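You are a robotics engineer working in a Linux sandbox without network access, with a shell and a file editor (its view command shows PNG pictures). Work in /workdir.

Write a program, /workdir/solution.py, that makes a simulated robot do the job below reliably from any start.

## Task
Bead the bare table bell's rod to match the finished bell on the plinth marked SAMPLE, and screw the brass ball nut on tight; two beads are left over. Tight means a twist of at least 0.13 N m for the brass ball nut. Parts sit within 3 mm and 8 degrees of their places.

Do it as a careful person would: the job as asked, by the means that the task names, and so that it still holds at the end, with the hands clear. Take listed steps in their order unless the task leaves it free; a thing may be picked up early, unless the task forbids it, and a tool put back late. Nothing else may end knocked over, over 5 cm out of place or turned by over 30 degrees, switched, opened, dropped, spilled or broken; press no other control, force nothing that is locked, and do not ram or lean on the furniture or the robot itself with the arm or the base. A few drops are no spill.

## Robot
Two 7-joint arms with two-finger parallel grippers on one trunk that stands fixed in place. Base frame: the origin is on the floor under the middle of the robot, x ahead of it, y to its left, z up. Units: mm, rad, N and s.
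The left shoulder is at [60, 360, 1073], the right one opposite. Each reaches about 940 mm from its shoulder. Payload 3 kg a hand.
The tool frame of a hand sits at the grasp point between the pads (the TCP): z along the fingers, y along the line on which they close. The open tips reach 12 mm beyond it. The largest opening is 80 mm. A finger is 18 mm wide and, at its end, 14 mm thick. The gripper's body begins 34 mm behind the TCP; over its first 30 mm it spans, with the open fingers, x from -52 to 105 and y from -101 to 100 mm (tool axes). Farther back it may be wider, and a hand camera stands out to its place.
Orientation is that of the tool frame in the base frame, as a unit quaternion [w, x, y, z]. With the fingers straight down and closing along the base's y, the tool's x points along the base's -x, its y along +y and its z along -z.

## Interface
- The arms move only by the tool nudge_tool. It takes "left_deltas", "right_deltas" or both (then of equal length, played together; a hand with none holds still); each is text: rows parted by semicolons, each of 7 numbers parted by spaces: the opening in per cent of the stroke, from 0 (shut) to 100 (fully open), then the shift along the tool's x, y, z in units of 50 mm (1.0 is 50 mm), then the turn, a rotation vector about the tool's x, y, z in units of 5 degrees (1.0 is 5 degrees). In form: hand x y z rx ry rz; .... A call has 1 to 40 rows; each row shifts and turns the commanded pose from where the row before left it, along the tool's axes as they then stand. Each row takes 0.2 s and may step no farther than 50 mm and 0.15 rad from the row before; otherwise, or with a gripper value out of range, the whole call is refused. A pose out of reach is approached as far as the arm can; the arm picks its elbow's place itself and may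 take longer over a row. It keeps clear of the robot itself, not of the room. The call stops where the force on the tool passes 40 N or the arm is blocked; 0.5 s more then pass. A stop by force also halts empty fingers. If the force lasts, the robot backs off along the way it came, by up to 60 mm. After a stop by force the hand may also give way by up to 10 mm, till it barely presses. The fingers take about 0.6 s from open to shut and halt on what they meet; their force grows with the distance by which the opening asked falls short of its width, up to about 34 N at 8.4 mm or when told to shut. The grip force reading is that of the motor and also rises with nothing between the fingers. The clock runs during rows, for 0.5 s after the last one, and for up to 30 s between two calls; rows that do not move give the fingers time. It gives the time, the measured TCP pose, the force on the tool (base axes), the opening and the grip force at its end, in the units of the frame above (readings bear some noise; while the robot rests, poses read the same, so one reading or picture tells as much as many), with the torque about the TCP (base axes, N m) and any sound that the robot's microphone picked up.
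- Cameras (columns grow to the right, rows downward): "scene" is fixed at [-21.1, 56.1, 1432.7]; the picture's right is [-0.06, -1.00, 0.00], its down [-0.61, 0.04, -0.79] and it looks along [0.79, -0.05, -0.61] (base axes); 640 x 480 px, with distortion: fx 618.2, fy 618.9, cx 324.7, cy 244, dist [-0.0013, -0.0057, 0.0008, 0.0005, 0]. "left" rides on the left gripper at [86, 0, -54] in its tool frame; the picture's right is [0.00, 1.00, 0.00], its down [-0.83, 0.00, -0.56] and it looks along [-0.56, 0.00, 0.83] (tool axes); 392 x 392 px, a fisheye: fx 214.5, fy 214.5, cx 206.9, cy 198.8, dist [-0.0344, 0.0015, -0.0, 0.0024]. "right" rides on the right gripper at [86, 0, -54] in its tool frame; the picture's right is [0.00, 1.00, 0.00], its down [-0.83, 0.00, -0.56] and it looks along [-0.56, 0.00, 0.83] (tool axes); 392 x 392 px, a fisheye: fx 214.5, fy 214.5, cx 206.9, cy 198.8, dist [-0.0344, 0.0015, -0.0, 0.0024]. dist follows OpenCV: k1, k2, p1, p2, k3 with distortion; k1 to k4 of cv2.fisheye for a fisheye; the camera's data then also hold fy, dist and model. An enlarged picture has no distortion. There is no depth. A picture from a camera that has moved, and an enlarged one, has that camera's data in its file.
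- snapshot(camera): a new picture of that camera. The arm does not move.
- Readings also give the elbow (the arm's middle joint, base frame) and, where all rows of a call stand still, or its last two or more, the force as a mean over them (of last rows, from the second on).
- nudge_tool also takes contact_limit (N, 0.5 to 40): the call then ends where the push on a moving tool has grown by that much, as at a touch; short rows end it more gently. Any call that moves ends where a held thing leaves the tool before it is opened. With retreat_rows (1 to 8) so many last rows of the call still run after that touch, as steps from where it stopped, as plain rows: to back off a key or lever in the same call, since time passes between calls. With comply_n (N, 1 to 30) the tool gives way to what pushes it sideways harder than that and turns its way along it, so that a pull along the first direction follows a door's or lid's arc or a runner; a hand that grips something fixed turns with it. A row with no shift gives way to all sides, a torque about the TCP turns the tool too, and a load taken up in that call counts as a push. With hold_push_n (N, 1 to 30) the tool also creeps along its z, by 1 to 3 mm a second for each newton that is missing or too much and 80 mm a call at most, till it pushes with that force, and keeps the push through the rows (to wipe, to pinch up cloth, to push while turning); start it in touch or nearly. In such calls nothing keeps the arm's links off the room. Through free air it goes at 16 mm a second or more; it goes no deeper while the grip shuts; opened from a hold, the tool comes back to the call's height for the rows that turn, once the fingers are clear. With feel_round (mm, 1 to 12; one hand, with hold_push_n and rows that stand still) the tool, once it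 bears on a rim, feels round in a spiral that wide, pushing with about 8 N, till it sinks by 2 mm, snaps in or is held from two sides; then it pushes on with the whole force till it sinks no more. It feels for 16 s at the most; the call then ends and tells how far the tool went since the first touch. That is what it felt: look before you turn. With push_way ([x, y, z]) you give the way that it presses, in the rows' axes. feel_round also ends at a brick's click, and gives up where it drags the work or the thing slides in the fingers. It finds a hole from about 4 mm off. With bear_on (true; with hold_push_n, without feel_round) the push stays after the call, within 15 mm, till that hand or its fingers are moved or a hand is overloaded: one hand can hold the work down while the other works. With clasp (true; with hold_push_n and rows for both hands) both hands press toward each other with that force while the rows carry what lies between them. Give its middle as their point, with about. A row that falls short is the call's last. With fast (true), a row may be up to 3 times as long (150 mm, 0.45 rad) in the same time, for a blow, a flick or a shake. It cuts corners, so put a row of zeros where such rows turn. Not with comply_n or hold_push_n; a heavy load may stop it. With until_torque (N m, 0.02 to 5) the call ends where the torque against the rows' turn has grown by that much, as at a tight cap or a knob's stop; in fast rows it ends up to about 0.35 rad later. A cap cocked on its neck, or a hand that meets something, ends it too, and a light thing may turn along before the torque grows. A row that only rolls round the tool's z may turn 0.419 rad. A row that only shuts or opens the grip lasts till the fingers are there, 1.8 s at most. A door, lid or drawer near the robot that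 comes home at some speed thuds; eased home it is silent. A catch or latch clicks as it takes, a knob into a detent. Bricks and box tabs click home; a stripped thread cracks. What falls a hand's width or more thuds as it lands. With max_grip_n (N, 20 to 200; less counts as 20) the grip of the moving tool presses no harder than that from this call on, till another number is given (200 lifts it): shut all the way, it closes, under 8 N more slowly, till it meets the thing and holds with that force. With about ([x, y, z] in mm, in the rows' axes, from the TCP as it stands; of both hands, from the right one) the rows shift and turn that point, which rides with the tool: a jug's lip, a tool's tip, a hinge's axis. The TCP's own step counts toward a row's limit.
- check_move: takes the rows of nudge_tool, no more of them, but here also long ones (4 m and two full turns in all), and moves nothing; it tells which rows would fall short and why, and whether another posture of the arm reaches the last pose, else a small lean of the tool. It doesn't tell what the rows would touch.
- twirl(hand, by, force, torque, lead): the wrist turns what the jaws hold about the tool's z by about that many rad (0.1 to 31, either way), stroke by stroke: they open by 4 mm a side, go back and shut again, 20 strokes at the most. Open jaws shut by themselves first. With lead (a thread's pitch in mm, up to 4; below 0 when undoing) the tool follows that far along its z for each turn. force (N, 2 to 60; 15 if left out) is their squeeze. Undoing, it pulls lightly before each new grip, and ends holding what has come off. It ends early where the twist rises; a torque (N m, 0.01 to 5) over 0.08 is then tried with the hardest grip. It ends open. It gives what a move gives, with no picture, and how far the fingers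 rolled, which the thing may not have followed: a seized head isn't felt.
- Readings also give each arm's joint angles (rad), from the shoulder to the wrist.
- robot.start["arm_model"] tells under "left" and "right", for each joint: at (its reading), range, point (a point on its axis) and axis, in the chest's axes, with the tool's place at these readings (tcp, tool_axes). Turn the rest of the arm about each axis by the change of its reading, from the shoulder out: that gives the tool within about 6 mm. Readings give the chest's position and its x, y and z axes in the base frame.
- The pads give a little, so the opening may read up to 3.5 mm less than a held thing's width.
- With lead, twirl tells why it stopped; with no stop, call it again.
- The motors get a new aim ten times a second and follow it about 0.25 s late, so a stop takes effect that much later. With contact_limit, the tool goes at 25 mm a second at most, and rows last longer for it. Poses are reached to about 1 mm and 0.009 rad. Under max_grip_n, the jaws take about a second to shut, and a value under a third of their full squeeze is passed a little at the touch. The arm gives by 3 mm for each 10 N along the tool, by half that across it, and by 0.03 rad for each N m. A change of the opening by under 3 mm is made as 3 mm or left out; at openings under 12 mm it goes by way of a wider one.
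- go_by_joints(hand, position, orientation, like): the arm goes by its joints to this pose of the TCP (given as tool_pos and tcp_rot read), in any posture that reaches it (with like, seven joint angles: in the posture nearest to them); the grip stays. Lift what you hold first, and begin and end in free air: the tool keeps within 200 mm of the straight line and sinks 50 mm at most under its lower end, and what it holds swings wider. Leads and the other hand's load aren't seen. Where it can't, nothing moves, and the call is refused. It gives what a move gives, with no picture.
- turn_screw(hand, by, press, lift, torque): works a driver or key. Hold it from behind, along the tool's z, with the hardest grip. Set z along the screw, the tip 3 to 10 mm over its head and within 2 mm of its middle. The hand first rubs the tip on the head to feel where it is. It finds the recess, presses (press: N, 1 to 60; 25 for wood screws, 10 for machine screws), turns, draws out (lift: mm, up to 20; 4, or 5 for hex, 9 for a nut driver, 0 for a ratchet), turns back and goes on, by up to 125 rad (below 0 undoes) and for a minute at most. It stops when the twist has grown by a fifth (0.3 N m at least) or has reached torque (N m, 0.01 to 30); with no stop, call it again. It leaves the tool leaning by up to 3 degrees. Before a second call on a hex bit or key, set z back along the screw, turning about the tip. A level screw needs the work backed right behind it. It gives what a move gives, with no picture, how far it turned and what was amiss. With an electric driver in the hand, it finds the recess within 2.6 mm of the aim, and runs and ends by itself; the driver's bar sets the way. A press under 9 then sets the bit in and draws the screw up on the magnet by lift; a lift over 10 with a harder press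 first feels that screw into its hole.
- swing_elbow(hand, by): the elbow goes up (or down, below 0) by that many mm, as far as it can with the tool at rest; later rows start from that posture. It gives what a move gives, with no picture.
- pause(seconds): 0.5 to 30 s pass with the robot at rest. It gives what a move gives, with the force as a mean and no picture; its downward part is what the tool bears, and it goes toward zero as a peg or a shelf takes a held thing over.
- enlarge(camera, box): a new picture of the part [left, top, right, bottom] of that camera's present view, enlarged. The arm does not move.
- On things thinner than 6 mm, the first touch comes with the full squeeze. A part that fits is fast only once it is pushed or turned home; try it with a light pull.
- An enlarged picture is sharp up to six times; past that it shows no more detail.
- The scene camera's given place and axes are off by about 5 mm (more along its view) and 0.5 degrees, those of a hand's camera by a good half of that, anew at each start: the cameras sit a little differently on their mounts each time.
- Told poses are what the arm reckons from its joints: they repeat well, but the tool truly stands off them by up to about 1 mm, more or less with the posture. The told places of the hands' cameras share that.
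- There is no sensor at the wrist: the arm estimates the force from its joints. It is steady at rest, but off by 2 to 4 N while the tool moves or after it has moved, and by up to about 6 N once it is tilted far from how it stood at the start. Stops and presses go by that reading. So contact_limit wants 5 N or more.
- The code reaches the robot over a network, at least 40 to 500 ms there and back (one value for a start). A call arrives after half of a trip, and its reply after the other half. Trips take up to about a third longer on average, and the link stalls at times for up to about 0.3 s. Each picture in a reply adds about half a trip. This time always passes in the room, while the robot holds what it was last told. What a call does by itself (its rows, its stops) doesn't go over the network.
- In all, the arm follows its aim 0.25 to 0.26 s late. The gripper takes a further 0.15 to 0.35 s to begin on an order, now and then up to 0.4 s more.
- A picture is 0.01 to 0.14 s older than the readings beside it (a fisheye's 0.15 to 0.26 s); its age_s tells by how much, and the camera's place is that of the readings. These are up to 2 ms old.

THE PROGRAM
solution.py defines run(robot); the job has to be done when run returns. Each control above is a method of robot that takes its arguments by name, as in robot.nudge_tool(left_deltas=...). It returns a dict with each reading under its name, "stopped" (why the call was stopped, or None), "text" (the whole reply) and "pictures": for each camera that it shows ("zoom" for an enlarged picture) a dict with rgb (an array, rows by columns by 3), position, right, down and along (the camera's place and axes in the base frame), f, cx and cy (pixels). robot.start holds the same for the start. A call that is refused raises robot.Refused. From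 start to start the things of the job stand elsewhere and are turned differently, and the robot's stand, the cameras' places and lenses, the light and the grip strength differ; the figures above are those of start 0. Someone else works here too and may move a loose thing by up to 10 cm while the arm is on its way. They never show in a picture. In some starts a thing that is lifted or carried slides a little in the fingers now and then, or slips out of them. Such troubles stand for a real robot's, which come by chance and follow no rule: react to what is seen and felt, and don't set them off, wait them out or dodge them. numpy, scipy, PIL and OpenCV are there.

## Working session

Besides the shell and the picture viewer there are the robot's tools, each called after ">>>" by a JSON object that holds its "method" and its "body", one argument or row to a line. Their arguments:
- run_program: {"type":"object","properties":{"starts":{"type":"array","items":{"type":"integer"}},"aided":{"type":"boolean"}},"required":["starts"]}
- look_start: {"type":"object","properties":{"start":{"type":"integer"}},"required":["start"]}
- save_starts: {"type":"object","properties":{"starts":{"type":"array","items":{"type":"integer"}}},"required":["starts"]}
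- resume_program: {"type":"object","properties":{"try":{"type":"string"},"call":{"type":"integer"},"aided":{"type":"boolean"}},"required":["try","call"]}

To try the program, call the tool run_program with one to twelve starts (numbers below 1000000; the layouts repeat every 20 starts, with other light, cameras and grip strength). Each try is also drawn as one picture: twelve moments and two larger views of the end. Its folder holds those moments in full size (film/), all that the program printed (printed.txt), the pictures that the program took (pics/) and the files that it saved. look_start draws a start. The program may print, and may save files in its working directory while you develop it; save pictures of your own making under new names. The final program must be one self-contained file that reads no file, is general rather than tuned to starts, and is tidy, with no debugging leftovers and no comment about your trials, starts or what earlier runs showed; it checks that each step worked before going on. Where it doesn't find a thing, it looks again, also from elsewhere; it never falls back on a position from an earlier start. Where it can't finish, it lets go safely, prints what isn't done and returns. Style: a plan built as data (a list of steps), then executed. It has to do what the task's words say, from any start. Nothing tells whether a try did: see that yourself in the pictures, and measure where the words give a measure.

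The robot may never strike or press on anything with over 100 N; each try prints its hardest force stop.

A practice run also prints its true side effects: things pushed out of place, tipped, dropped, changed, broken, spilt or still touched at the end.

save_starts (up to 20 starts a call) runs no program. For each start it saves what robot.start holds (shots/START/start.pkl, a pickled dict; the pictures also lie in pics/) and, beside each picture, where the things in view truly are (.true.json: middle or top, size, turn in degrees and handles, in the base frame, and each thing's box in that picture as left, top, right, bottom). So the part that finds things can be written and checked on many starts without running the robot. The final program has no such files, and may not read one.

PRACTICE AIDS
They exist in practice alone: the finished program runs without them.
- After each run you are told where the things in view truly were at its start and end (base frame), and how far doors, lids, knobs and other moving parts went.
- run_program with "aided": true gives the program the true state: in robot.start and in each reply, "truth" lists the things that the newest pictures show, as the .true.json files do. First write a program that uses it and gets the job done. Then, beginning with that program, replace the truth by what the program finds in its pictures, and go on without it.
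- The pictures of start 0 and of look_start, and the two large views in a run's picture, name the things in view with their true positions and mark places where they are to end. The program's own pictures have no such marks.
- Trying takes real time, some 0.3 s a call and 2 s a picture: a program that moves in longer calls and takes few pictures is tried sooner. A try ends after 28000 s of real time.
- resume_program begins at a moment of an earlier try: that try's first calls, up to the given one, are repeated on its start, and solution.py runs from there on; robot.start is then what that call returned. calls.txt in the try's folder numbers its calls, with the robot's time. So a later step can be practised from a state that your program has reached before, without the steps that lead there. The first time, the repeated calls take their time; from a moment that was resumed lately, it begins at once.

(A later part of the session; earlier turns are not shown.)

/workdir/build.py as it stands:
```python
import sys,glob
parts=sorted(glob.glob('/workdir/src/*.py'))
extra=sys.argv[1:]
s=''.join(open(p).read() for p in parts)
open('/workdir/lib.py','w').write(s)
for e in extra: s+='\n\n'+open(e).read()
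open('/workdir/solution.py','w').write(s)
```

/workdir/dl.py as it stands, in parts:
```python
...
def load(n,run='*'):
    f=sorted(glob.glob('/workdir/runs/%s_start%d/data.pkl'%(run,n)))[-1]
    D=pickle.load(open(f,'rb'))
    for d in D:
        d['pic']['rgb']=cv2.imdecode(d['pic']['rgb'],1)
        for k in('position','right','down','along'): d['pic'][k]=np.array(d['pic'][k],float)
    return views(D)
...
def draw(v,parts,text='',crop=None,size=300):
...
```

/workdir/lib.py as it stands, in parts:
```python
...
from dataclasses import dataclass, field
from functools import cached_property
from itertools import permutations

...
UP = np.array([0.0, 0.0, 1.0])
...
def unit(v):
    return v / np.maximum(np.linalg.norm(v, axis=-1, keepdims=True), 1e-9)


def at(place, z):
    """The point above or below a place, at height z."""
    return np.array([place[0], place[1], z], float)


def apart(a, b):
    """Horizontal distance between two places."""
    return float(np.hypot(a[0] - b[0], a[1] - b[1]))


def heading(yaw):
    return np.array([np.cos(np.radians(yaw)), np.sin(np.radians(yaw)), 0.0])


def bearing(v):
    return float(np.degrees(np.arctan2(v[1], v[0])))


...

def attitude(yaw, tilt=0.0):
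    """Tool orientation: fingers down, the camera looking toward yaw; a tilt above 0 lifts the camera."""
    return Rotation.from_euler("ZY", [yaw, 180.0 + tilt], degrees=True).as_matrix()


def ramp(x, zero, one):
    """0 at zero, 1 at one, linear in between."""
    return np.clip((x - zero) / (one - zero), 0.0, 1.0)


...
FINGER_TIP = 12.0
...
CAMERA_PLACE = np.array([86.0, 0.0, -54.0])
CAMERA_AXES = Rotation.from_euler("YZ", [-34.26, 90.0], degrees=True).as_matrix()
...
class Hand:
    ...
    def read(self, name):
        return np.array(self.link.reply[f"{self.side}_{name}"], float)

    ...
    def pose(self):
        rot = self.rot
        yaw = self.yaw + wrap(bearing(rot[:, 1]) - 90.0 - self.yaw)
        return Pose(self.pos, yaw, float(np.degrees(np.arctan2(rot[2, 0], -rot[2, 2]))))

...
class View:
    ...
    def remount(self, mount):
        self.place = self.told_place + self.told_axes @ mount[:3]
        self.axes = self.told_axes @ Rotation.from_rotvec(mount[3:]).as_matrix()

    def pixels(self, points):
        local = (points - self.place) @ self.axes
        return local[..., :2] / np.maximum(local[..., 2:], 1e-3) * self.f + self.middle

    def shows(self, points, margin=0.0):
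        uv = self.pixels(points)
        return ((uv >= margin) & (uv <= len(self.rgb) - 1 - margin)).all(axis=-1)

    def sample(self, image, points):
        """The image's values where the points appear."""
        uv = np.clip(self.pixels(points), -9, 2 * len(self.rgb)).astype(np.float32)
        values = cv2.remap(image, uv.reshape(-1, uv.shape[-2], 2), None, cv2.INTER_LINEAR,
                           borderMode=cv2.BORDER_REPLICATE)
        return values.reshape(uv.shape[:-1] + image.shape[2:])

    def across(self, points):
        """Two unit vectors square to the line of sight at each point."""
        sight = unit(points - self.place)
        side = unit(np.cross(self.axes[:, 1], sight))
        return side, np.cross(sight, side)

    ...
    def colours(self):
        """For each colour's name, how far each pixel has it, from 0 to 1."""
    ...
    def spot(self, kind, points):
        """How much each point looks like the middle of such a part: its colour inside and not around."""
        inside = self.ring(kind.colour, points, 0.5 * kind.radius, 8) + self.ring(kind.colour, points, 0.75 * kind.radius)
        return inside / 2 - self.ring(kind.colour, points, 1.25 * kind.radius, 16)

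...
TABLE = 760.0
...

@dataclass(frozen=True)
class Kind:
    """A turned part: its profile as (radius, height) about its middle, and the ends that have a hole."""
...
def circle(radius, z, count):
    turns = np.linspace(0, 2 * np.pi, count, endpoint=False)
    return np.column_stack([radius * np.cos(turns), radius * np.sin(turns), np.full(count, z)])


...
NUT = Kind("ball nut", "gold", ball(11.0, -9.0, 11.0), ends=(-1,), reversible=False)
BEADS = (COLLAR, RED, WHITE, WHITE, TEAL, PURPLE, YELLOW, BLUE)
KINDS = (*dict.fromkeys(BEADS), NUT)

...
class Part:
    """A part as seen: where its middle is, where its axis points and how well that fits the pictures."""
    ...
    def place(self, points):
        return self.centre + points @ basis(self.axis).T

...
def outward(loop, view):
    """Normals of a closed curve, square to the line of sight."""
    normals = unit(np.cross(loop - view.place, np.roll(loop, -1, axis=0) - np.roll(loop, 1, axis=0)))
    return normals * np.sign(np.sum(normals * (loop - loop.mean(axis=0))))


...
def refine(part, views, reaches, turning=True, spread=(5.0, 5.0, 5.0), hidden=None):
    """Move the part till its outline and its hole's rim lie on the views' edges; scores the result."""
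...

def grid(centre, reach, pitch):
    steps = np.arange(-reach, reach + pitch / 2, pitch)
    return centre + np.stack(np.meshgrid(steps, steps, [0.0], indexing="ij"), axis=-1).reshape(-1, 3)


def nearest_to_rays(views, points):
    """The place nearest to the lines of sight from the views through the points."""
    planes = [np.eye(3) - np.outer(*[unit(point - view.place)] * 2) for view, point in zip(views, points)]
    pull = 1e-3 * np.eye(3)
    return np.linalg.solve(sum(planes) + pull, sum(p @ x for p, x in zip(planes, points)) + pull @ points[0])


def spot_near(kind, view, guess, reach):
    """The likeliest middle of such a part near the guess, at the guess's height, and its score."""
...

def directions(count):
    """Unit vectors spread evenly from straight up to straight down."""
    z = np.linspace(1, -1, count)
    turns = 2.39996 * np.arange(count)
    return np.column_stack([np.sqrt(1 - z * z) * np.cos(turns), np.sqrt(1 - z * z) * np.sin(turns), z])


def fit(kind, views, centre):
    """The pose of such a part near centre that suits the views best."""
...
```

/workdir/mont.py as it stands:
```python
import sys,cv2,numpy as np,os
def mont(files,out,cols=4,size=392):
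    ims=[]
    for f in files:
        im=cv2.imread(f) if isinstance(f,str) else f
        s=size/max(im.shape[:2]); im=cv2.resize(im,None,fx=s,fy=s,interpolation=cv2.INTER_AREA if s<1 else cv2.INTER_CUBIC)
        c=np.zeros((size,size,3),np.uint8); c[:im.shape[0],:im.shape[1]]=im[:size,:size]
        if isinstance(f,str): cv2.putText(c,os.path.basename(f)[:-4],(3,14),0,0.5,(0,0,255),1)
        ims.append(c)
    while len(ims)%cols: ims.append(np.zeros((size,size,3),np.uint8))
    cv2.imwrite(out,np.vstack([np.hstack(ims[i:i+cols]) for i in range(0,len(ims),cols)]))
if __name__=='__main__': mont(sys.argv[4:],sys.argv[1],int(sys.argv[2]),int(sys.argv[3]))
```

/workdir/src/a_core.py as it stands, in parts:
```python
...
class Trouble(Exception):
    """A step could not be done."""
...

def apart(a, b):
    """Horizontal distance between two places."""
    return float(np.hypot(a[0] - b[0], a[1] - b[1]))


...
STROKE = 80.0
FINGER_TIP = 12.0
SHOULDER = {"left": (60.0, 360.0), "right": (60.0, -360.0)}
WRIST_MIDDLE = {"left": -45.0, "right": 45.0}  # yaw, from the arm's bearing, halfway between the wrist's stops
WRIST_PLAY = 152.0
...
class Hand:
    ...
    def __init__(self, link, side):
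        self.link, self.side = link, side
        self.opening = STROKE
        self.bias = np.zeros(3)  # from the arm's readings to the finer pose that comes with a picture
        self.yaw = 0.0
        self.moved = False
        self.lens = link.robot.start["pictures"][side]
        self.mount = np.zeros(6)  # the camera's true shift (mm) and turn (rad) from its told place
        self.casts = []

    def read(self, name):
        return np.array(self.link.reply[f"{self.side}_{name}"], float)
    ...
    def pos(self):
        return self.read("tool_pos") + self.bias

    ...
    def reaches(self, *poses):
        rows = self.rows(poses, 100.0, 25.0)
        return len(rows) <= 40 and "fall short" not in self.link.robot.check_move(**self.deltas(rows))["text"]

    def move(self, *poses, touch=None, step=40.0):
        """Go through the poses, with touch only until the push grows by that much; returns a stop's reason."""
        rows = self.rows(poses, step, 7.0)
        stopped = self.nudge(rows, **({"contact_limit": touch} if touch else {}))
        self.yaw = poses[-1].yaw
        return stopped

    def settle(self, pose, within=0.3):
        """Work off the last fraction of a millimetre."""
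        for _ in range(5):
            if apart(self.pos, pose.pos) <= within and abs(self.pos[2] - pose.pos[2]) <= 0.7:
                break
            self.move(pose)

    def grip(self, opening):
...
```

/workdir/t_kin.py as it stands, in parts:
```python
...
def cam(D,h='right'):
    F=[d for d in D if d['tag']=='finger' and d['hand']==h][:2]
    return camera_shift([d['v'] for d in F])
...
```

```bash
cd /workdir && python3 - <<'E'
import re
p='src/b_view.py'; s=open(p).read()
old=s[s.index("        uv = np.clip(self.pixels(points), -9"):s.index("    def across(")]
new='''        uv = np.clip(self.pixels(points), -9, 2 * len(self.rgb)).astype(np.float32).reshape(-1, 2)
        table = np.concatenate([uv, np.zeros((256 - len(uv) % 256, 2), np.float32)]).reshape(-1, 256, 2)
        values = cv2.remap(image, table, None, cv2.INTER_LINEAR, borderMode=cv2.BORDER_REPLICATE)
        return values.reshape(-1, *image.shape[2:])[:len(uv)].reshape(points.shape[:-1] + image.shape[2:])

'''
s=s.replace(old,new); open(p,'w').write(s)
E
cat > src/d_scene.py <<'E'


def camera_mount(views, kind, guess, shift):
    """The camera's shift and turn, found by views of one part from all round, or None; the pads have fixed the shift."""
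    pads = CAMERA_AXES.T @ ([2.0, 0.0, -3.0] - CAMERA_PLACE)
    parts = [fit(kind, [view], spot_near(kind, [view], guess, 18.0)[0]) for view in views]
    seen = [view.pixels(part.centre) for view, part in zip(views, parts)]

    def mount(turn):
        return np.concatenate([shift - np.cross(turn, pads), turn])

    def misses(unknown):
        turn, centre = np.split(unknown, 2)
        for view in views:
            view.remount(mount(turn))
        return np.concatenate([(view.pixels(centre) - uv) * np.linalg.norm(centre - view.place) / view.f
                               for view, uv in zip(views, seen)] + [20.0 * turn])

    best = least_squares(misses, np.concatenate([np.zeros(3), guess]))
    if min(part.edge for part in parts) < 0.4 or abs(best.fun).max() > 0.5:
        return None
    return mount(best.x[:3])


# ---------------------------------------------------------------- what stands on the table

FIELD = (np.array([580.0, 0.0, 0.0]), 440.0)  # middle and half side of the square that is searched
BOARD_TOP = TABLE + 8.0
BOARD_SIDE = 165.0
PLINTH_TOP = TABLE + 26.0
BELL = ((38.0, 0.0), (37.0, 3.0), (32.5, 10.0), (28.0, 17.0), (25.3, 28.0), (23.3, 42.0), (20.0, 49.0), (12.0, 54.0))
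BELL_HEIGHT = 56.0
BEADED_BELL = BELL + tuple((13.0, z) for z in np.linspace(BELL_HEIGHT, 164.0, 13))
ROD_RADIUS = 2.5
ROD_TIP = TABLE + 151.0


def covers(profile, foot, points, view, margin):
    """Whether the view shows a turned body that stands at foot where the points appear."""
    sight, offset = view.place - points, points - foot
    return np.any([np.linalg.norm(offset[..., :2] + sight[..., :2] / sight[..., 2:] * (z - offset[..., 2:]), axis=-1)
                   < radius + margin for radius, z in profile], axis=0)


def coloured(views, colour, points):
    """Those of the points at which some view has that colour."""
    found = [view.shows(points) & (view.sample(cv2.blur(view.colours[colour], (11, 11)), points) > 0.3) for view in views]
    return points[np.any(found, axis=0)]


def peaks(points, scores, least, spacing):
    """The best points with their scores, best first, no two nearer than spacing."""
    found = []
    while len(points) and scores.max() >= least:
        best = np.argmax(scores)
        found.append((points[best], float(scores[best])))
        others = np.linalg.norm((points - points[best])[:, :2], axis=1) > spacing
        points, scores = points[others], scores[others]
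    return found


def bell_scores(views, feet):
    """How well a bell on each of these places suits the views that show it."""
    inside = feet[:, None] + np.concatenate([circle(34.0, 2.0, 16), circle(19.0, 42.0, 8)])
    around = feet[:, None] + np.concatenate([circle(42.0, 0.0, 24), circle(28.0, 42.0, 12)])
    total, count = np.zeros((2, len(feet)))
    for view in views:
        gold, shown = view.colours["gold"], view.shows(inside).all(axis=1)
        beside = ~covers(BELL, feet[:, None], around, view, 2.0)
        total += shown * (view.sample(gold, inside).mean(axis=1) - (view.sample(gold, around) * beside).sum(axis=1)
                          / beside.sum(axis=1))
        count += shown
    return total / np.maximum(count, 1)


def bell_peaks(views, middle, reach):
    """Places near the middle, and at its height, where a bell may stand, with their scores."""
    feet = coloured(views, "gold", grid(middle + 25.0 * UP, reach, 4.0)) - 25.0 * UP
    found = []
    for foot, _ in peaks(feet, bell_scores(views, feet), 0.35, 60.0):
        near = grid(foot, 4.0, 1.0)
        scores = bell_scores(views, near)
        found.append((near[scores >= scores.max() - 0.01].mean(axis=0), float(scores.max())))
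    return found


def find_bells(views):
    """The feet of the bell on the table and of the one on the plinth, or None."""
    low, high = (bell_peaks(views, at(FIELD[0], z), FIELD[1]) for z in (TABLE, PLINTH_TOP))
    pairs = [(a[1] + b[1], a[0], b[0]) for a in low for b in high if apart(a[0], b[0]) > 75.0]
    return max(pairs, key=lambda pair: pair[0])[1:] if pairs else None


def find_board(views):
    """The felt board's corners, or None."""
    cells = grid(at(FIELD[0], BOARD_TOP), FIELD[1], 1.5)
    cells = cells.reshape(2 * (round(np.sqrt(len(cells))),) + (3,))
    shown = [view.shows(cells) for view in views]
    felt = sum(view.sample(view.colours["felt"], cells) * seen for view, seen in zip(views, shown))
    mask = (felt > 0.45 * np.maximum(sum(shown), 1)).astype(np.uint8)
    count, labels, sizes, _ = cv2.connectedComponentsWithStats(cv2.morphologyEx(mask, cv2.MORPH_OPEN, np.ones((5, 5))))
    if count < 2:
        return None
    largest = labels == 1 + np.argmax(sizes[1:, cv2.CC_STAT_AREA])
    middle, sides, turn = cv2.minAreaRect(cells[largest][:, :2].astype(np.float32))
    return cv2.boxPoints((middle, (BOARD_SIDE, BOARD_SIDE), turn)) if abs(np.subtract(sides, 158.0)).max() < 12.0 else None


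@dataclass(eq=False)
class Sighting:
    """A place where a part of one of these kinds seems to lie."""
    kinds: list
    place: np.ndarray
    score: float = 1.0


def sight_parts(views, bells):
    """Whatever looks like a loose part in the views, likeliest first."""
    sightings = []
    for colour in dict.fromkeys(kind.colour for kind in KINDS):
        kinds = [kind for kind in KINDS if kind.colour == colour]
        points = np.concatenate([coloured(views, colour, grid(at(FIELD[0], z), FIELD[1], 2.5))
                                 for z in TABLE + np.array([6.0, 11.0, 16.0, 22.0])])
        shown = np.array([view.shows(points, 12) & ~np.any([covers(BEADED_BELL, foot, points, view, 2.0) for foot in bells],
                                                           axis=0) for view in views])
        scores = np.max([sum(view.spot(kind, points) * seen for view, seen in zip(views, shown)) for kind in kinds], axis=0)
        found = peaks(points, scores / (shown.sum(axis=0) + 0.5), 0.22, 17.0)
        sightings += [Sighting(kinds, place, score) for place, score in found[:2 + 2 * len(kinds)]]
    return sorted(sightings, key=lambda sighting: -sighting.score)


def rod_offset(view, rod, low):
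    """The way to one side of the view, how far that way of its supposed place the rod is, and how plainly it shows."""
    side, pitch = unit(np.cross(UP, rod - view.place)), 0.05
    offsets, heights = np.arange(-11.0, 11.0, pitch), np.linspace(low, ROD_TIP - 1.5, 48)
    tones = view.sample(view.tones, at(rod, 0.0) + heights[:, None, None] * UP + offsets[:, None] * side)
    stripes = tones.reshape(6, 8, -1, 3).mean(axis=1)
    steps = np.linalg.norm(stripes[:, 8:] - stripes[:, :-8], axis=-1)
    strength = (steps / (steps + 0.08)).mean(axis=0)
    half = round(ROD_RADIUS / pitch)
    pairs = np.sqrt(strength[:-2 * half] * strength[2 * half:])
    return side, offsets[4 + half + np.argmax(pairs)], pairs.max()


def find_rod(views, rod, low):
    """The rod's tip by three views of its bare length above low, or None where they disagree."""
    sides, offsets, strengths = zip(*(rod_offset(view, rod, low) for view in views))
    shift = np.linalg.lstsq(np.array(sides)[:, :2], offsets)[0]
    if min(strengths) < 0.25 or abs(np.array(sides)[:, :2] @ shift - offsets).max() > 0.4:
        return None
    return at(rod[:2] + shift, ROD_TIP)


def stacked(kinds, foot):
    """Such parts as they sit on the rod of a bell, from the bottom up."""
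    tops = foot[2] + BELL_HEIGHT + np.cumsum([kind.height for kind in kinds])
    return [Part(kind, at(foot, top - kind.height + kind.foot)) for kind, top in zip(kinds, tops)]


def colour_match(part, views):
    """How much of an upright part's near side has the part's colour."""
    radii, heights = np.transpose(part.kind.profile)
    levels = part.kind.height * np.linspace(0.2, 0.75, 6) - part.kind.foot
    shares = []
    for view in views:
        ways = [heading(bearing(view.place - part.centre) + turn) for turn in (-40, -20, 0, 20, 40)]
        points = np.array([part.centre + np.interp(z, heights, radii) * way + z * UP for z in levels for way in ways])
        shares.append(view.sample(view.colours[part.kind.colour], points).mean())
    return float(np.mean(shares))


def read_beads(views, foot):
    """The likeliest order of the beads under the nut of a finished bell, and the match of its least likely bead."""
    @cache
    def match(kind, base):
        return colour_match(Part(kind, at(foot, foot[2] + BELL_HEIGHT + base + kind.foot)), views)

    def matches(order):
        kinds = (*order, NUT)
        return list(map(match, kinds, accumulate((kind.height for kind in kinds), initial=0.0)))

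    best = max(dict.fromkeys(permutations(BEADS, THREADED)), key=lambda order: sum(matches(order)))
    return best, min(matches(best))


# ---------------------------------------------------------------- keeping the hands clear

CLUTTER = 24  # the height that counts for the unknown things near the parts
ROOMY = 6.0


def lattice(xs, ys, zs, pitch):
    axes = [np.linspace(low, high, int(np.ceil(abs(high - low) / pitch)) + 1) for low, high in (xs, ys, zs)]
    return np.stack(np.meshgrid(*axes), axis=-1).reshape(-1, 3)


BODY = np.concatenate([lattice((-30, 30), (-101, 101), (-100, -34), 16.0),  # palm
                       lattice((-52, -27), (-15, 15), (-88, -46), 10.0),  # box under the palm
                       lattice((30, 95), (-13, 13), (-73, -48), 13.0),  # camera
                       lattice((95, 112), (-13, 13), (-90, -60), 13.0),
                       *(circle(50.0, z, 18) for z in range(-110, -250, -20))])  # wrist


@cache
def fingers(shut, opened):
    """Points of the fingers and of the space that they sweep between two openings."""
    tip = lattice((-9, 9), (shut / 2, opened / 2 + 14), (-6, FINGER_TIP), 4.5)
    link = lattice((-10, 10), (opened / 2 + 2, opened / 2 + 14), (-34, -6), 7.0)
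    link[:, 1] += 0.7 * (-6 - link[:, 2])
    return np.concatenate([points * [1, side, 1] for points in (tip, link) for side in (-1, 1)])


def bare_pixels(view, ignored):
    """Where the view shows table or felt, or one of the ignored parts."""
    pixel = (view.place[2] - TABLE) / view.f
    other = (view.colours["wood"] + view.colours["felt"] < 0.5).astype(np.uint8)
    for part in ignored:
        outline = np.round(view.pixels(part.outline(view))).astype(np.int32)
        cv2.fillConvexPoly(other, outline, 0)
        cv2.polylines(other, [outline], True, 0, round(3.0 / pixel))
    speck = 2 * round(2.0 / pixel) + 1
    return 1 - cv2.morphologyEx(other, cv2.MORPH_OPEN, cv2.getStructuringElement(cv2.MORPH_ELLIPSE, (speck, speck)))


class Ground:
    """A map of heights round a place: table, board, bells and whatever else the views cannot see past."""

    def __init__(self, middle, reach, board, bells, views=(), ignored=()):
        self.pitch, self.corner = reach / 130, middle[:2] - reach
        cells = grid(at(middle, 0.0), reach, self.pitch).reshape(261, 261, 3)
        self.floor = np.full(cells.shape[:2], TABLE)
        cv2.fillConvexPoly(self.floor, np.round(16 * (board - self.corner)[:, ::-1] / self.pitch).astype(np.int32),
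                           BOARD_TOP, shift=4)
        self.heights = self.floor.copy()
        bare = [bare_pixels(view, ignored) for view in views]
        for rise in range(2, CLUTTER, 4):
            points = cells + (self.floor + rise)[..., None] * UP
            shown = [view.shows(points) for view in views]
            empty = [seen & (view.sample(image, points) > 0) for view, image, seen in zip(views, bare, shown)]
            filled = np.any(shown, axis=0) & ~np.any(empty, axis=0)
            self.heights = np.where(filled, self.floor + rise + 2, self.heights)
        for foot in bells:
            distance = np.linalg.norm((cells - foot)[..., :2], axis=-1)
            for (radius, _), (_, z) in pairwise(BEADED_BELL):
                self.heights = np.maximum(self.heights, (distance <= radius) * (foot[2] + z))
        self.levels = np.unique(self.heights)
        gaps = [cv2.distanceTransform((self.heights < level).astype(np.uint8), cv2.DIST_L2, 5) for level in self.levels]
        self.gaps = np.array([*gaps, np.full(cells.shape[:2], reach)]) * self.pitch

    def cell(self, points):
        return tuple(np.clip(np.round((points[..., :2] - self.corner) / self.pitch), 0, 260).astype(int).T)

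    def gap(self, points):
        """The least distance sideways from the points to anything that reaches up to a millimetre below them."""
        return float(self.gaps[np.searchsorted(self.levels, points[:, 2] - 1.0, "right"), *self.cell(points)].min())

    def room(self, pose, shut, opened):
        """How much room the hand has in that pose, from 0 where it collides to ROOMY."""
        rot = attitude(pose.yaw, pose.tilt)
        return min(ROOMY, self.gap(pose.pos + fingers(shut, opened) @ rot.T), self.gap(pose.pos + BODY @ rot.T) / 3)
E
python3 - <<'E'
p='/workdir/src/a_core.py'; s=open(p).read()
s=s.replace("from functools import cached_property\nfrom itertools import permutations","from functools import cache, cached_property\nfrom itertools import accumulate, pairwise, permutations, product")
s=s.replace('''def attitude(yaw, tilt=0.0):
    """Tool orientation: fingers down, the camera looking toward yaw; a tilt above 0 lifts the camera."""
    return Rotation.from_euler("ZY", [yaw, 180.0 + tilt], degrees=True).as_matrix()
''','''def attitude(yaw, tilt=0.0):
    """Tool orientation: fingers down, the camera looking toward yaw; a tilt above 0 lifts the camera."""
    ahead, cos, sin = heading(yaw), np.cos(np.radians(tilt)), np.sin(np.radians(tilt))
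    return np.column_stack([sin * UP - cos * ahead, heading(yaw + 90.0), -sin * ahead - cos * UP])
''')
open(p,'w').write(s)
p='/workdir/src/c_parts.py'; s=open(p).read()
old=s[s.index("def nearest_to_rays"):s.index("def directions")]
new='''def spot_near(kind, views, guess, reach, rises=(0.0,)):
    """The likeliest middle of such a part near the guess, so much above or below it, and its score."""
    points = np.concatenate([grid(guess + rise * UP, reach, 1.2) for rise in rises])
    scores = np.mean([view.spot(kind, points) * view.shows(points, 8) for view in views], axis=0)
    best = np.argmax(scores - 0.1 * np.linalg.norm(points - guess, axis=1) / reach)
    close = (scores > 0.9 * scores[best]) & (np.linalg.norm(points - points[best], axis=1) < 6)
    return (points[close].mean(axis=0) if close.any() else guess), float(scores[best])


'''
s=s.replace(old,new)
s=s.replace("KINDS = (*dict","THREADED = len(BEADS) - 2\nKINDS = (*dict")
s=s.replace("@dataclass(frozen=True)\nclass Kind","@dataclass(frozen=True, eq=False)\nclass Kind")
open(p,'w').write(s)
E
python3 build.py && python3 - <<'E'
from dl import *
from lib import *
import time
from mont import mont
np.set_printoptions(precision=2,suppress=True,linewidth=160)
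print(np.abs(attitude(33,21)-Rotation.from_euler("ZY", [33, 201], degrees=True).as_matrix()).max())
for n in (21,22,23,25,31,32,33,34):
    D=load(n,'017')
    if n==21: print([(d['tag'],d['hand'][0],d.get('name')) for d in D], [k for k in D[12]])
from t_kin import cam
for n in (40,44,47,48,49,50):
    D=load(n,'018'); t=cam(D)
    for d in D:
        if d['hand']=='right': d['v'].remount(np.r_[t,0,0,0])
    T=[d for d in D if d['tag']=='tip']
    print(n,[ (round(o,2),round(s,2)) for _,o,s in [rod_offset(d['v'],d['at'],902) for d in T]],[ (round(o,2),round(s,2)) for _,o,s in [rod_offset(d['v'],d['at'],885) for d in T]],find_rod([d['v'] for d in T],T[0]['at'],902),T[0]['at'])
    S=[d for d in D if d['tag']=='sample']; t0=time.time()
    o,m=read_beads([d['v'] for d in S],at(S[0]['at'],PLINTH_TOP)); print('   ',[k.name[:5] for k in o],m,time.time()-t0)
E
cp /tmp/x.py /tmp/x_old.py
```

```text
2.220446049250313e-16
[('survey', 'r', None), ('survey', 'r', None), ('survey', 'r', None), ('survey', 'r', None), ('full', 'r', None), ('survey', 'l', None), ('survey', 'l', None), ('survey', 'l', None), ('survey', 'l', None), ('full', 'l', None), ('shut', 'r', None), ('tip', 'r', None), ('bell', 'r', None), ('tip', 'r', None), ('bell', 'r', None), ('sample', 'r', None), ('sample', 'r', None), ('look', 'r', 'white disc bead'), ('look', 'r', 'white disc bead'), ('look', 'r', 'small blue bead'), ('look', 'r', 'brass ball nut'), ('look', 'r', 'brass ball nut'), ('look', 'r', 'teal faceted bead'), ('look', 'r', 'teal faceted bead'), ('look', 'r', 'small yellow bead'), ('look', 'r', 'small yellow bead'), ('look', 'r', 'purple faceted bead'), ('look', 'r', 'large red bead'), ('look', 'r', 'large red bead'), ('look', 'r', 'brass collar'), ('look', 'r', 'brass collar'), ('look', 'r', 'white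 disc bead'), ('look', 'r', 'white disc bead')] ['tag', 'hand', 'pic', 'pose', 'truth', 'v']
40 [(np.float64(0.75), np.float32(0.79)), (np.float64(-7.8), np.float32(0.1)), (np.float64(5.85), np.float32(0.32))] [(np.float64(0.7), np.float32(0.62)), (np.float64(-7.8), np.float32(0.15)), (np.float64(5.75), np.float32(0.24))] None [ 611. -156.  835.]
    ['brass', 'red b', 'white', 'teal ', 'white', 'yello'] 0.5941640734672546 0.12760186195373535
44 [(np.float64(1.9), np.float32(0.79)), (np.float64(-0.65), np.float32(0.77)), (np.float64(0.05), np.float32(0.79))] [(np.float64(-0.65), np.float32(0.71)), (np.float64(-0.7), np.float32(0.72)), (np.float64(0.05), np.float32(0.76))] None [ 624. -191.  835.]
    ['yello', 'red b', 'white', 'teal ', 'white', 'brass'] 0.6009699106216431 0.11281156539916992
47 [(np.float64(-0.15), np.float32(0.81)), (np.float64(1.1), np.float32(0.75)), (np.float64(0.55), np.float32(0.8))] [(np.float64(0.0), np.float32(0.71)), (np.float64(1.1), np.float32(0.71)), (np.float64(0.55), np.float32(0.76))] [544.87 -98.73 911.  ] [546. -99. 835.]
    ['brass', 'red b', 'white', 'teal ', 'white', 'yello'] 0.7235110998153687 0.11159706115722656
48 [(np.float64(0.9), np.float32(0.81)), (np.float64(-0.2), np.float32(0.83)), (np.float64(-0.6), np.float32(0.78))] [(np.float64(0.95), np.float32(0.73)), (np.float64(-0.2), np.float32(0.84)), (np.float64(-0.65), np.float32(0.8))] [ 593.55 -218.45  911.  ] [ 593. -219.  835.]
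    ['yello', 'red b', 'white', 'teal ', 'white', 'brass'] 0.6235833764076233 0.11353325843811035
49 [(np.float64(-0.1), np.float32(0.8)), (np.float64(0.0), np.float32(0.75)), (np.float64(0.4), np.float32(0.72))] [(np.float64(-0.05), np.float32(0.7)), (np.float64(-0.05), np.float32(0.75)), (np.float64(0.4), np.float32(0.76))] [588.88 -61.22 911.  ] [589. -61. 835.]
    ['brass', 'red b', 'white', 'teal ', 'white', 'yello'] 0.7392081022262573 0.10768532752990723
50 [(np.float64(-0.75), np.float32(0.81)), (np.float64(-0.2), np.float32(0.77)), (np.float64(0.85), np.float32(0.78))] [(np.float64(-0.75), np.float32(0.74)), (np.float64(-0.3), np.float32(0.79)), (np.float64(0.85), np.float32(0.78))] [ 586.8 -114.8  911. ] [ 587. -114.  835.]
    ['yello', 'red b', 'white', 'teal ', 'white', 'brass'] 0.6908906102180481 0.10824346542358398
```

```bash
cd /workdir && python3 - <<'E'
p='/workdir/src/d_scene.py'; s=open(p).read()
old=s[s.index("def rod_offset"):s.index("# ---------------------------------------------------------------- keeping the hands clear")]
new='''def find_rod(views, guess, bare):
    """The rod's tip, by the outline of so much of its length, or None."""
    rod = Part(Kind("rod", "white", ((2.5, -bare), (2.5, -1.0), (1.6, 0.0)), ends=()), at(guess, ROD_TIP))

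    def covered(points, _):
        return points[:, 2] < ROD_TIP - bare + 0.5

    shifts, scores = grid(np.zeros(3), 7.0, 0.2), 0.0
    for view in views:
        loop = rod.outline(view)
        normals = outward(loop, view)[~covered(loop, view)]
        points = loop[~covered(loop, view)] + shifts[:, None]
        steps = np.linalg.norm(view.sample(view.tones, points + 0.3 * normals)
                               - view.sample(view.tones, points - 0.3 * normals), axis=-1)
        scores = scores + (steps / (steps + 0.1)).mean(axis=1)
    rod.centre = rod.centre + shifts[np.argmax(scores)]
    rod = refine(rod, views, (0.6, 0.5), turning=False, spread=(1.0, 1.0, 0.3), hidden=covered)
    return rod.centre if rod.edge > 0.45 else None


def stacked(kinds, foot):
    """Such parts as they sit on the rod of a bell, from the bottom up."""
    bases = accumulate((kind.height for kind in kinds), initial=foot[2] + BELL_HEIGHT)
    return [Part(kind, at(foot, base + kind.foot)) for kind, base in zip(kinds, bases)]


def lower_limb(kind, z, view, foot):
    """The height on the rod in front of which the view has the lowest rim of a part whose middle is at z."""
    slope = (view.place[2] - z) / apart(view.place, foot)
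    return z + min(height - slope * radius for radius, height in kind.profile)


def band(view, foot, colour, low, high):
    """How far the view has the colour in front of the rod between two heights."""
    points = lattice((0, 0), (-3.5, 3.5), (low, max(high, low + 1.0)), 1.0)
    points = at(foot, 0.0) + points[:, 1:2] * heading(bearing(view.place - foot) + 90.0) + points[:, 2:] * UP
    return float(view.sample(view.colours[colour], points).mean())


def read_beads(views, foot):
    """The likeliest order of the beads under a finished bell's nut, and how well its least likely bead shows."""
    @cache
    def showing(kind, base, upper):
        spans = [(lower_limb(kind, base + kind.foot, view, foot),
                  lower_limb(upper, base + kind.height + upper.foot, view, foot)) for view in views]
        return np.mean([band(view, foot, kind.colour, *span) for view, span in zip(views, spans)])

    def showings(order):
        bases = accumulate((kind.height for kind in order), initial=foot[2] + BELL_HEIGHT)
        return list(map(showing, order, bases, (*order[1:], NUT)))

    best = max(dict.fromkeys(permutations(BEADS, THREADED)), key=lambda order: sum(showings(order)))
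    return best, min(showings(best))


'''
s=s.replace(old,new).replace("ROD_RADIUS = 2.5\n","")
lat=s[s.index("def lattice"):s.index("BODY = ")]
s=s.replace(lat,"").replace("ROOMY = 6.0\n\n\nBODY","ROOMY = 6.0\nBODY")
open(p,'w').write(s)
p='/workdir/src/c_parts.py'; s=open(p).read()
g=s[s.index("def grid("):s.index("def spot_near")]
s=s.replace(g,""); open(p,'w').write(s)
p='/workdir/src/a_core.py'; s=open(p).read()
s=s.replace("def ramp(",g+lat+"def ramp("); open(p,'w').write(s)
E
python3 build.py && python3 - <<'E'
from dl import *
from lib import *
import lib,time
from mont import mont
np.set_printoptions(precision=2,suppress=True,linewidth=160)
from t_kin import cam
M=pickle.load(open('mounts.pkl','rb'))
orf=lib.refine
def rf(*a,**k):
    p=orf(*a,**k); print('  e%.2f'%p.edge,end=''); return p
lib.refine=rf
for n in (40,44,47,48,49,50):
    D=load(n,'018'); t=cam(D)
    for d in D:
        if d['hand']=='right': d['v'].remount(M[n])
    T=[d for d in D if d['tag']=='tip']; t0=time.time()
    print(n,[find_rod([d['v'] for d in T],T[0]['at'],b) for b in (7.5,22)],T[0]['at'],round(time.time()-t0,2))
    S=[d for d in D if d['tag']=='sample']; t0=time.time()
    for dx in (-3,0,3):
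      o,m=read_beads([d['v'] for d in S],at(S[0]['at'],PLINTH_TOP)+[dx,0,0]); print('   ',''.join(k.name[0] for k in o),round(m,2),end='')
    print(round(time.time()-t0,1))
E
```

```text
  e0.33  e0.2840 [None, None] [ 611. -156.  835.] 0.15
    brwtwy 0.7    brwtwy 0.62    brwtwy 0.550.5
  e0.90  e0.8744 [array([ 624.49, -191.69,  910.73]), array([ 624.45, -191.62,  910.76])] [ 624. -191.  835.] 0.13
    brwtwy 0.44    brwtwy 0.5    brwtwy 0.530.5
  e0.39  e0.6147 [None, array([544.86, -98.69, 910.98])] [546. -99. 835.] 0.14
    brwtwy 0.57    brwtwy 0.52    brwtwy 0.490.5
  e0.50  e0.7448 [array([ 593.65, -218.54,  911.02]), array([ 593.68, -218.49,  911.01])] [ 593. -219.  835.] 0.12
    brwtwy 0.54    brwtwy 0.56    brwtwy 0.520.5
  e0.58  e0.7249 [array([588.08, -60.75, 910.84]), array([589.07, -61.3 , 911.02])] [589. -61. 835.] 0.12
    brwtwy 0.74    brwtwy 0.71    brwtwy 0.620.5
  e0.54  e0.7350 [array([ 586.96, -114.88,  910.88]), array([ 587.05, -114.88,  910.87])] [ 587. -114.  835.] 0.14
    brwtwy 0.66    brwtwy 0.66    brwtwy 0.610.5
```

```bash
cd /workdir && cat > t_rod.py <<'E'
from dl import *
from lib import *
import lib,time
from mont import mont
M=pickle.load(open('mounts.pkl','rb'))
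ims=[]
for n in (44,47,49,50):
    D=load(n,'018')
    for d in D:
        if d['hand']=='right': d['v'].remount(M[n])
    T=[d for d in D if d['tag']=='tip']
    c=find_rod([d['v'] for d in T],T[0]['at'],22)
    for d in T:
        p=Part(Kind("rod", "white", ((2.5, -8), (2.5, -1.0), (1.6, 0.0)), ends=()),c)
        ims.append(draw(d['v'],[p],str(n),crop=7,size=260))
mont(ims,'v/a.png',6,260)
E
python3 t_rod.py
```

```text
(no output)
```

View /workdir/v/a.png

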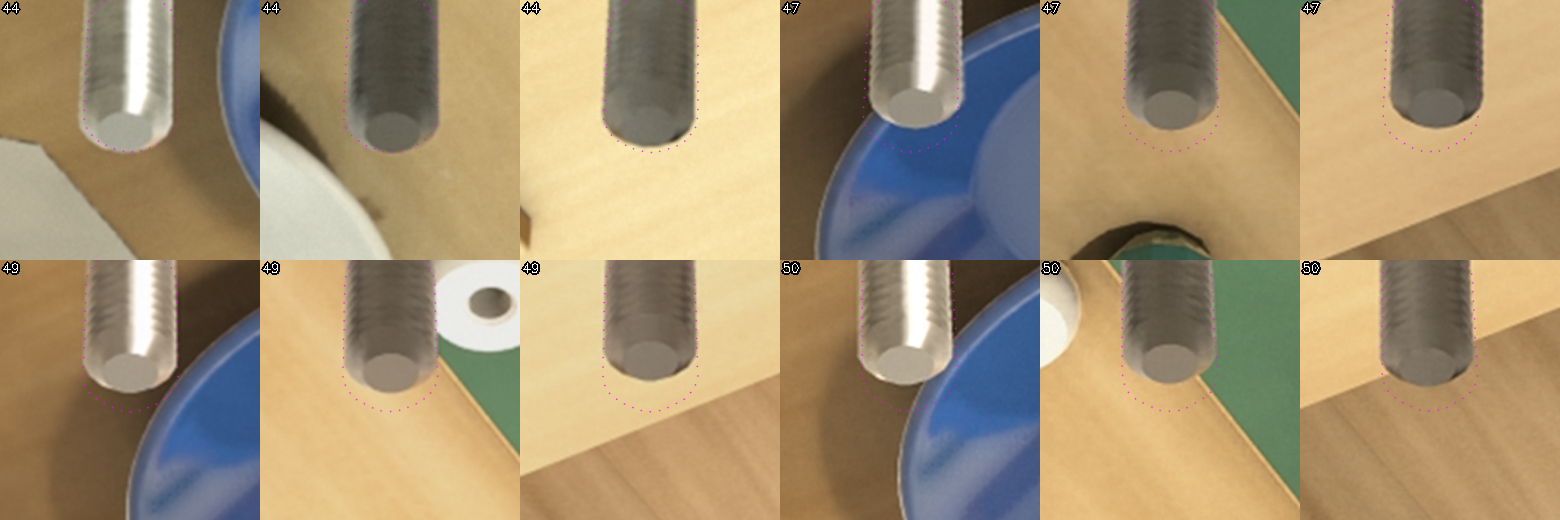

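```bash
cd /workdir && python3 - <<'E'
p='/workdir/src/d_scene.py'; s=open(p).read()
s=s.replace("shifts, scores = grid(np.zeros(3), 7.0, 0.2), 0.0","shifts, scores = np.concatenate([grid(rise * UP, 6.0, 0.3) for rise in np.linspace(-2.5, 1.5, 9)]), 0.0")
s=s.replace("spread=(1.0, 1.0, 0.3), hidden=covered","spread=(1.0, 1.0, 1.0), hidden=covered")
s=s.replace("((2.5, -bare), (2.5, -1.0), (1.6, 0.0))","((2.45, -bare), (2.45, -1.0), (1.5, 0.0))")
open(p,'w').write(s)
p='/workdir/src/a_core.py'; s=open(p).read()
s=s.replace('''        self.casts = []

    def read''','''        self.shift = None  # the part of that which the pictures of the pads give
        self.casts = []
        self.held = None  # the part in the fingers, in the tool's frame
        self.retreat = []  # the way back to where that part was taken, or out of a grip from the side

    def read''')
s=s.replace('''    def settle(self''','''    def go(self, *poses, **options):
        """Move, where a stop means trouble."""
        if stopped := self.move(*poses, **options):
            raise Trouble(f"the {self.side} hand was stopped: {stopped}")

    def rise(self):
        pose = self.pose
        if pose.pos[2] < LOOKOUT - 5.0:
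            self.go(level(pose, LOOKOUT), step=25.0)

    def travel(self, pose):
        """Go up, over everything, and to a pose that is as high."""
        self.rise()
        if not self.reaches(pose):
            raise Trouble(f"the {self.side} hand cannot reach {pose.pos.round()}")
        self.go(pose)

    def settle(self''')
s=s.replace('''def apart(a, b):''','''def level(pose, z):
    """The pose above or below this one, at height z."""
    return pose._replace(pos=at(pose.pos, z))


def apart(a, b):''')
s=s.replace("FINGER_TIP = 12.0\n","FINGER_TIP = 12.0\nLOOKOUT = 975.0  # at this height a hand passes over everything on the table\n")
s=s.replace("            self.move(pose)\n","            self.go(pose)\n")
open(p,'w').write(s)
E
grep -n "level" src/b_view.py src/d_scene.py | head -20
```

```text
src/b_view.py:15:    level = image.mean(axis=-1)
src/b_view.py:16:    wood = (hue > 20) & (hue < 48) & (saturation > 0.32) & (saturation < 0.7) & (level > 0.25) & (level < 0.7)
src/b_view.py:19:    usual = 1.0 - np.outer(np.interp(level[wood], WOOD_BRIGHTNESS, WOOD_SATURATION), [0.0, 1.0 - WOOD_HUE / 60, 1.0])
src/b_view.py:71:        level = (r + g + b) / 3 + 0.08
src/b_view.py:72:        return np.dstack([0.6 * np.log(level), 1.2 * (r - g) / level, 1.2 * (g - b) / level])
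src/b_view.py:79:        level = self.smooth.mean(axis=-1)
src/b_view.py:84:        rich = saturation / np.interp(level, WOOD_BRIGHTNESS, WOOD_SATURATION)
src/b_view.py:85:        lit = ramp(level, 0.04, 0.08)
src/b_view.py:89:        maps["white"] = ramp(rich, 0.78, 0.58) * ramp(level, 0.16, 0.28) * (1 - hues(80, 330) * ramp(saturation, 0.1, 0.2))
src/d_scene.py:239:        self.levels = np.unique(self.heights)
src/d_scene.py:240:        gaps = [cv2.distanceTransform((self.heights < level).astype(np.uint8), cv2.DIST_L2, 5) for level in self.levels]
src/d_scene.py:248:        return float(self.gaps[np.searchsorted(self.levels, points[:, 2] - 1.0, "right"), *self.cell(points)].min())
```

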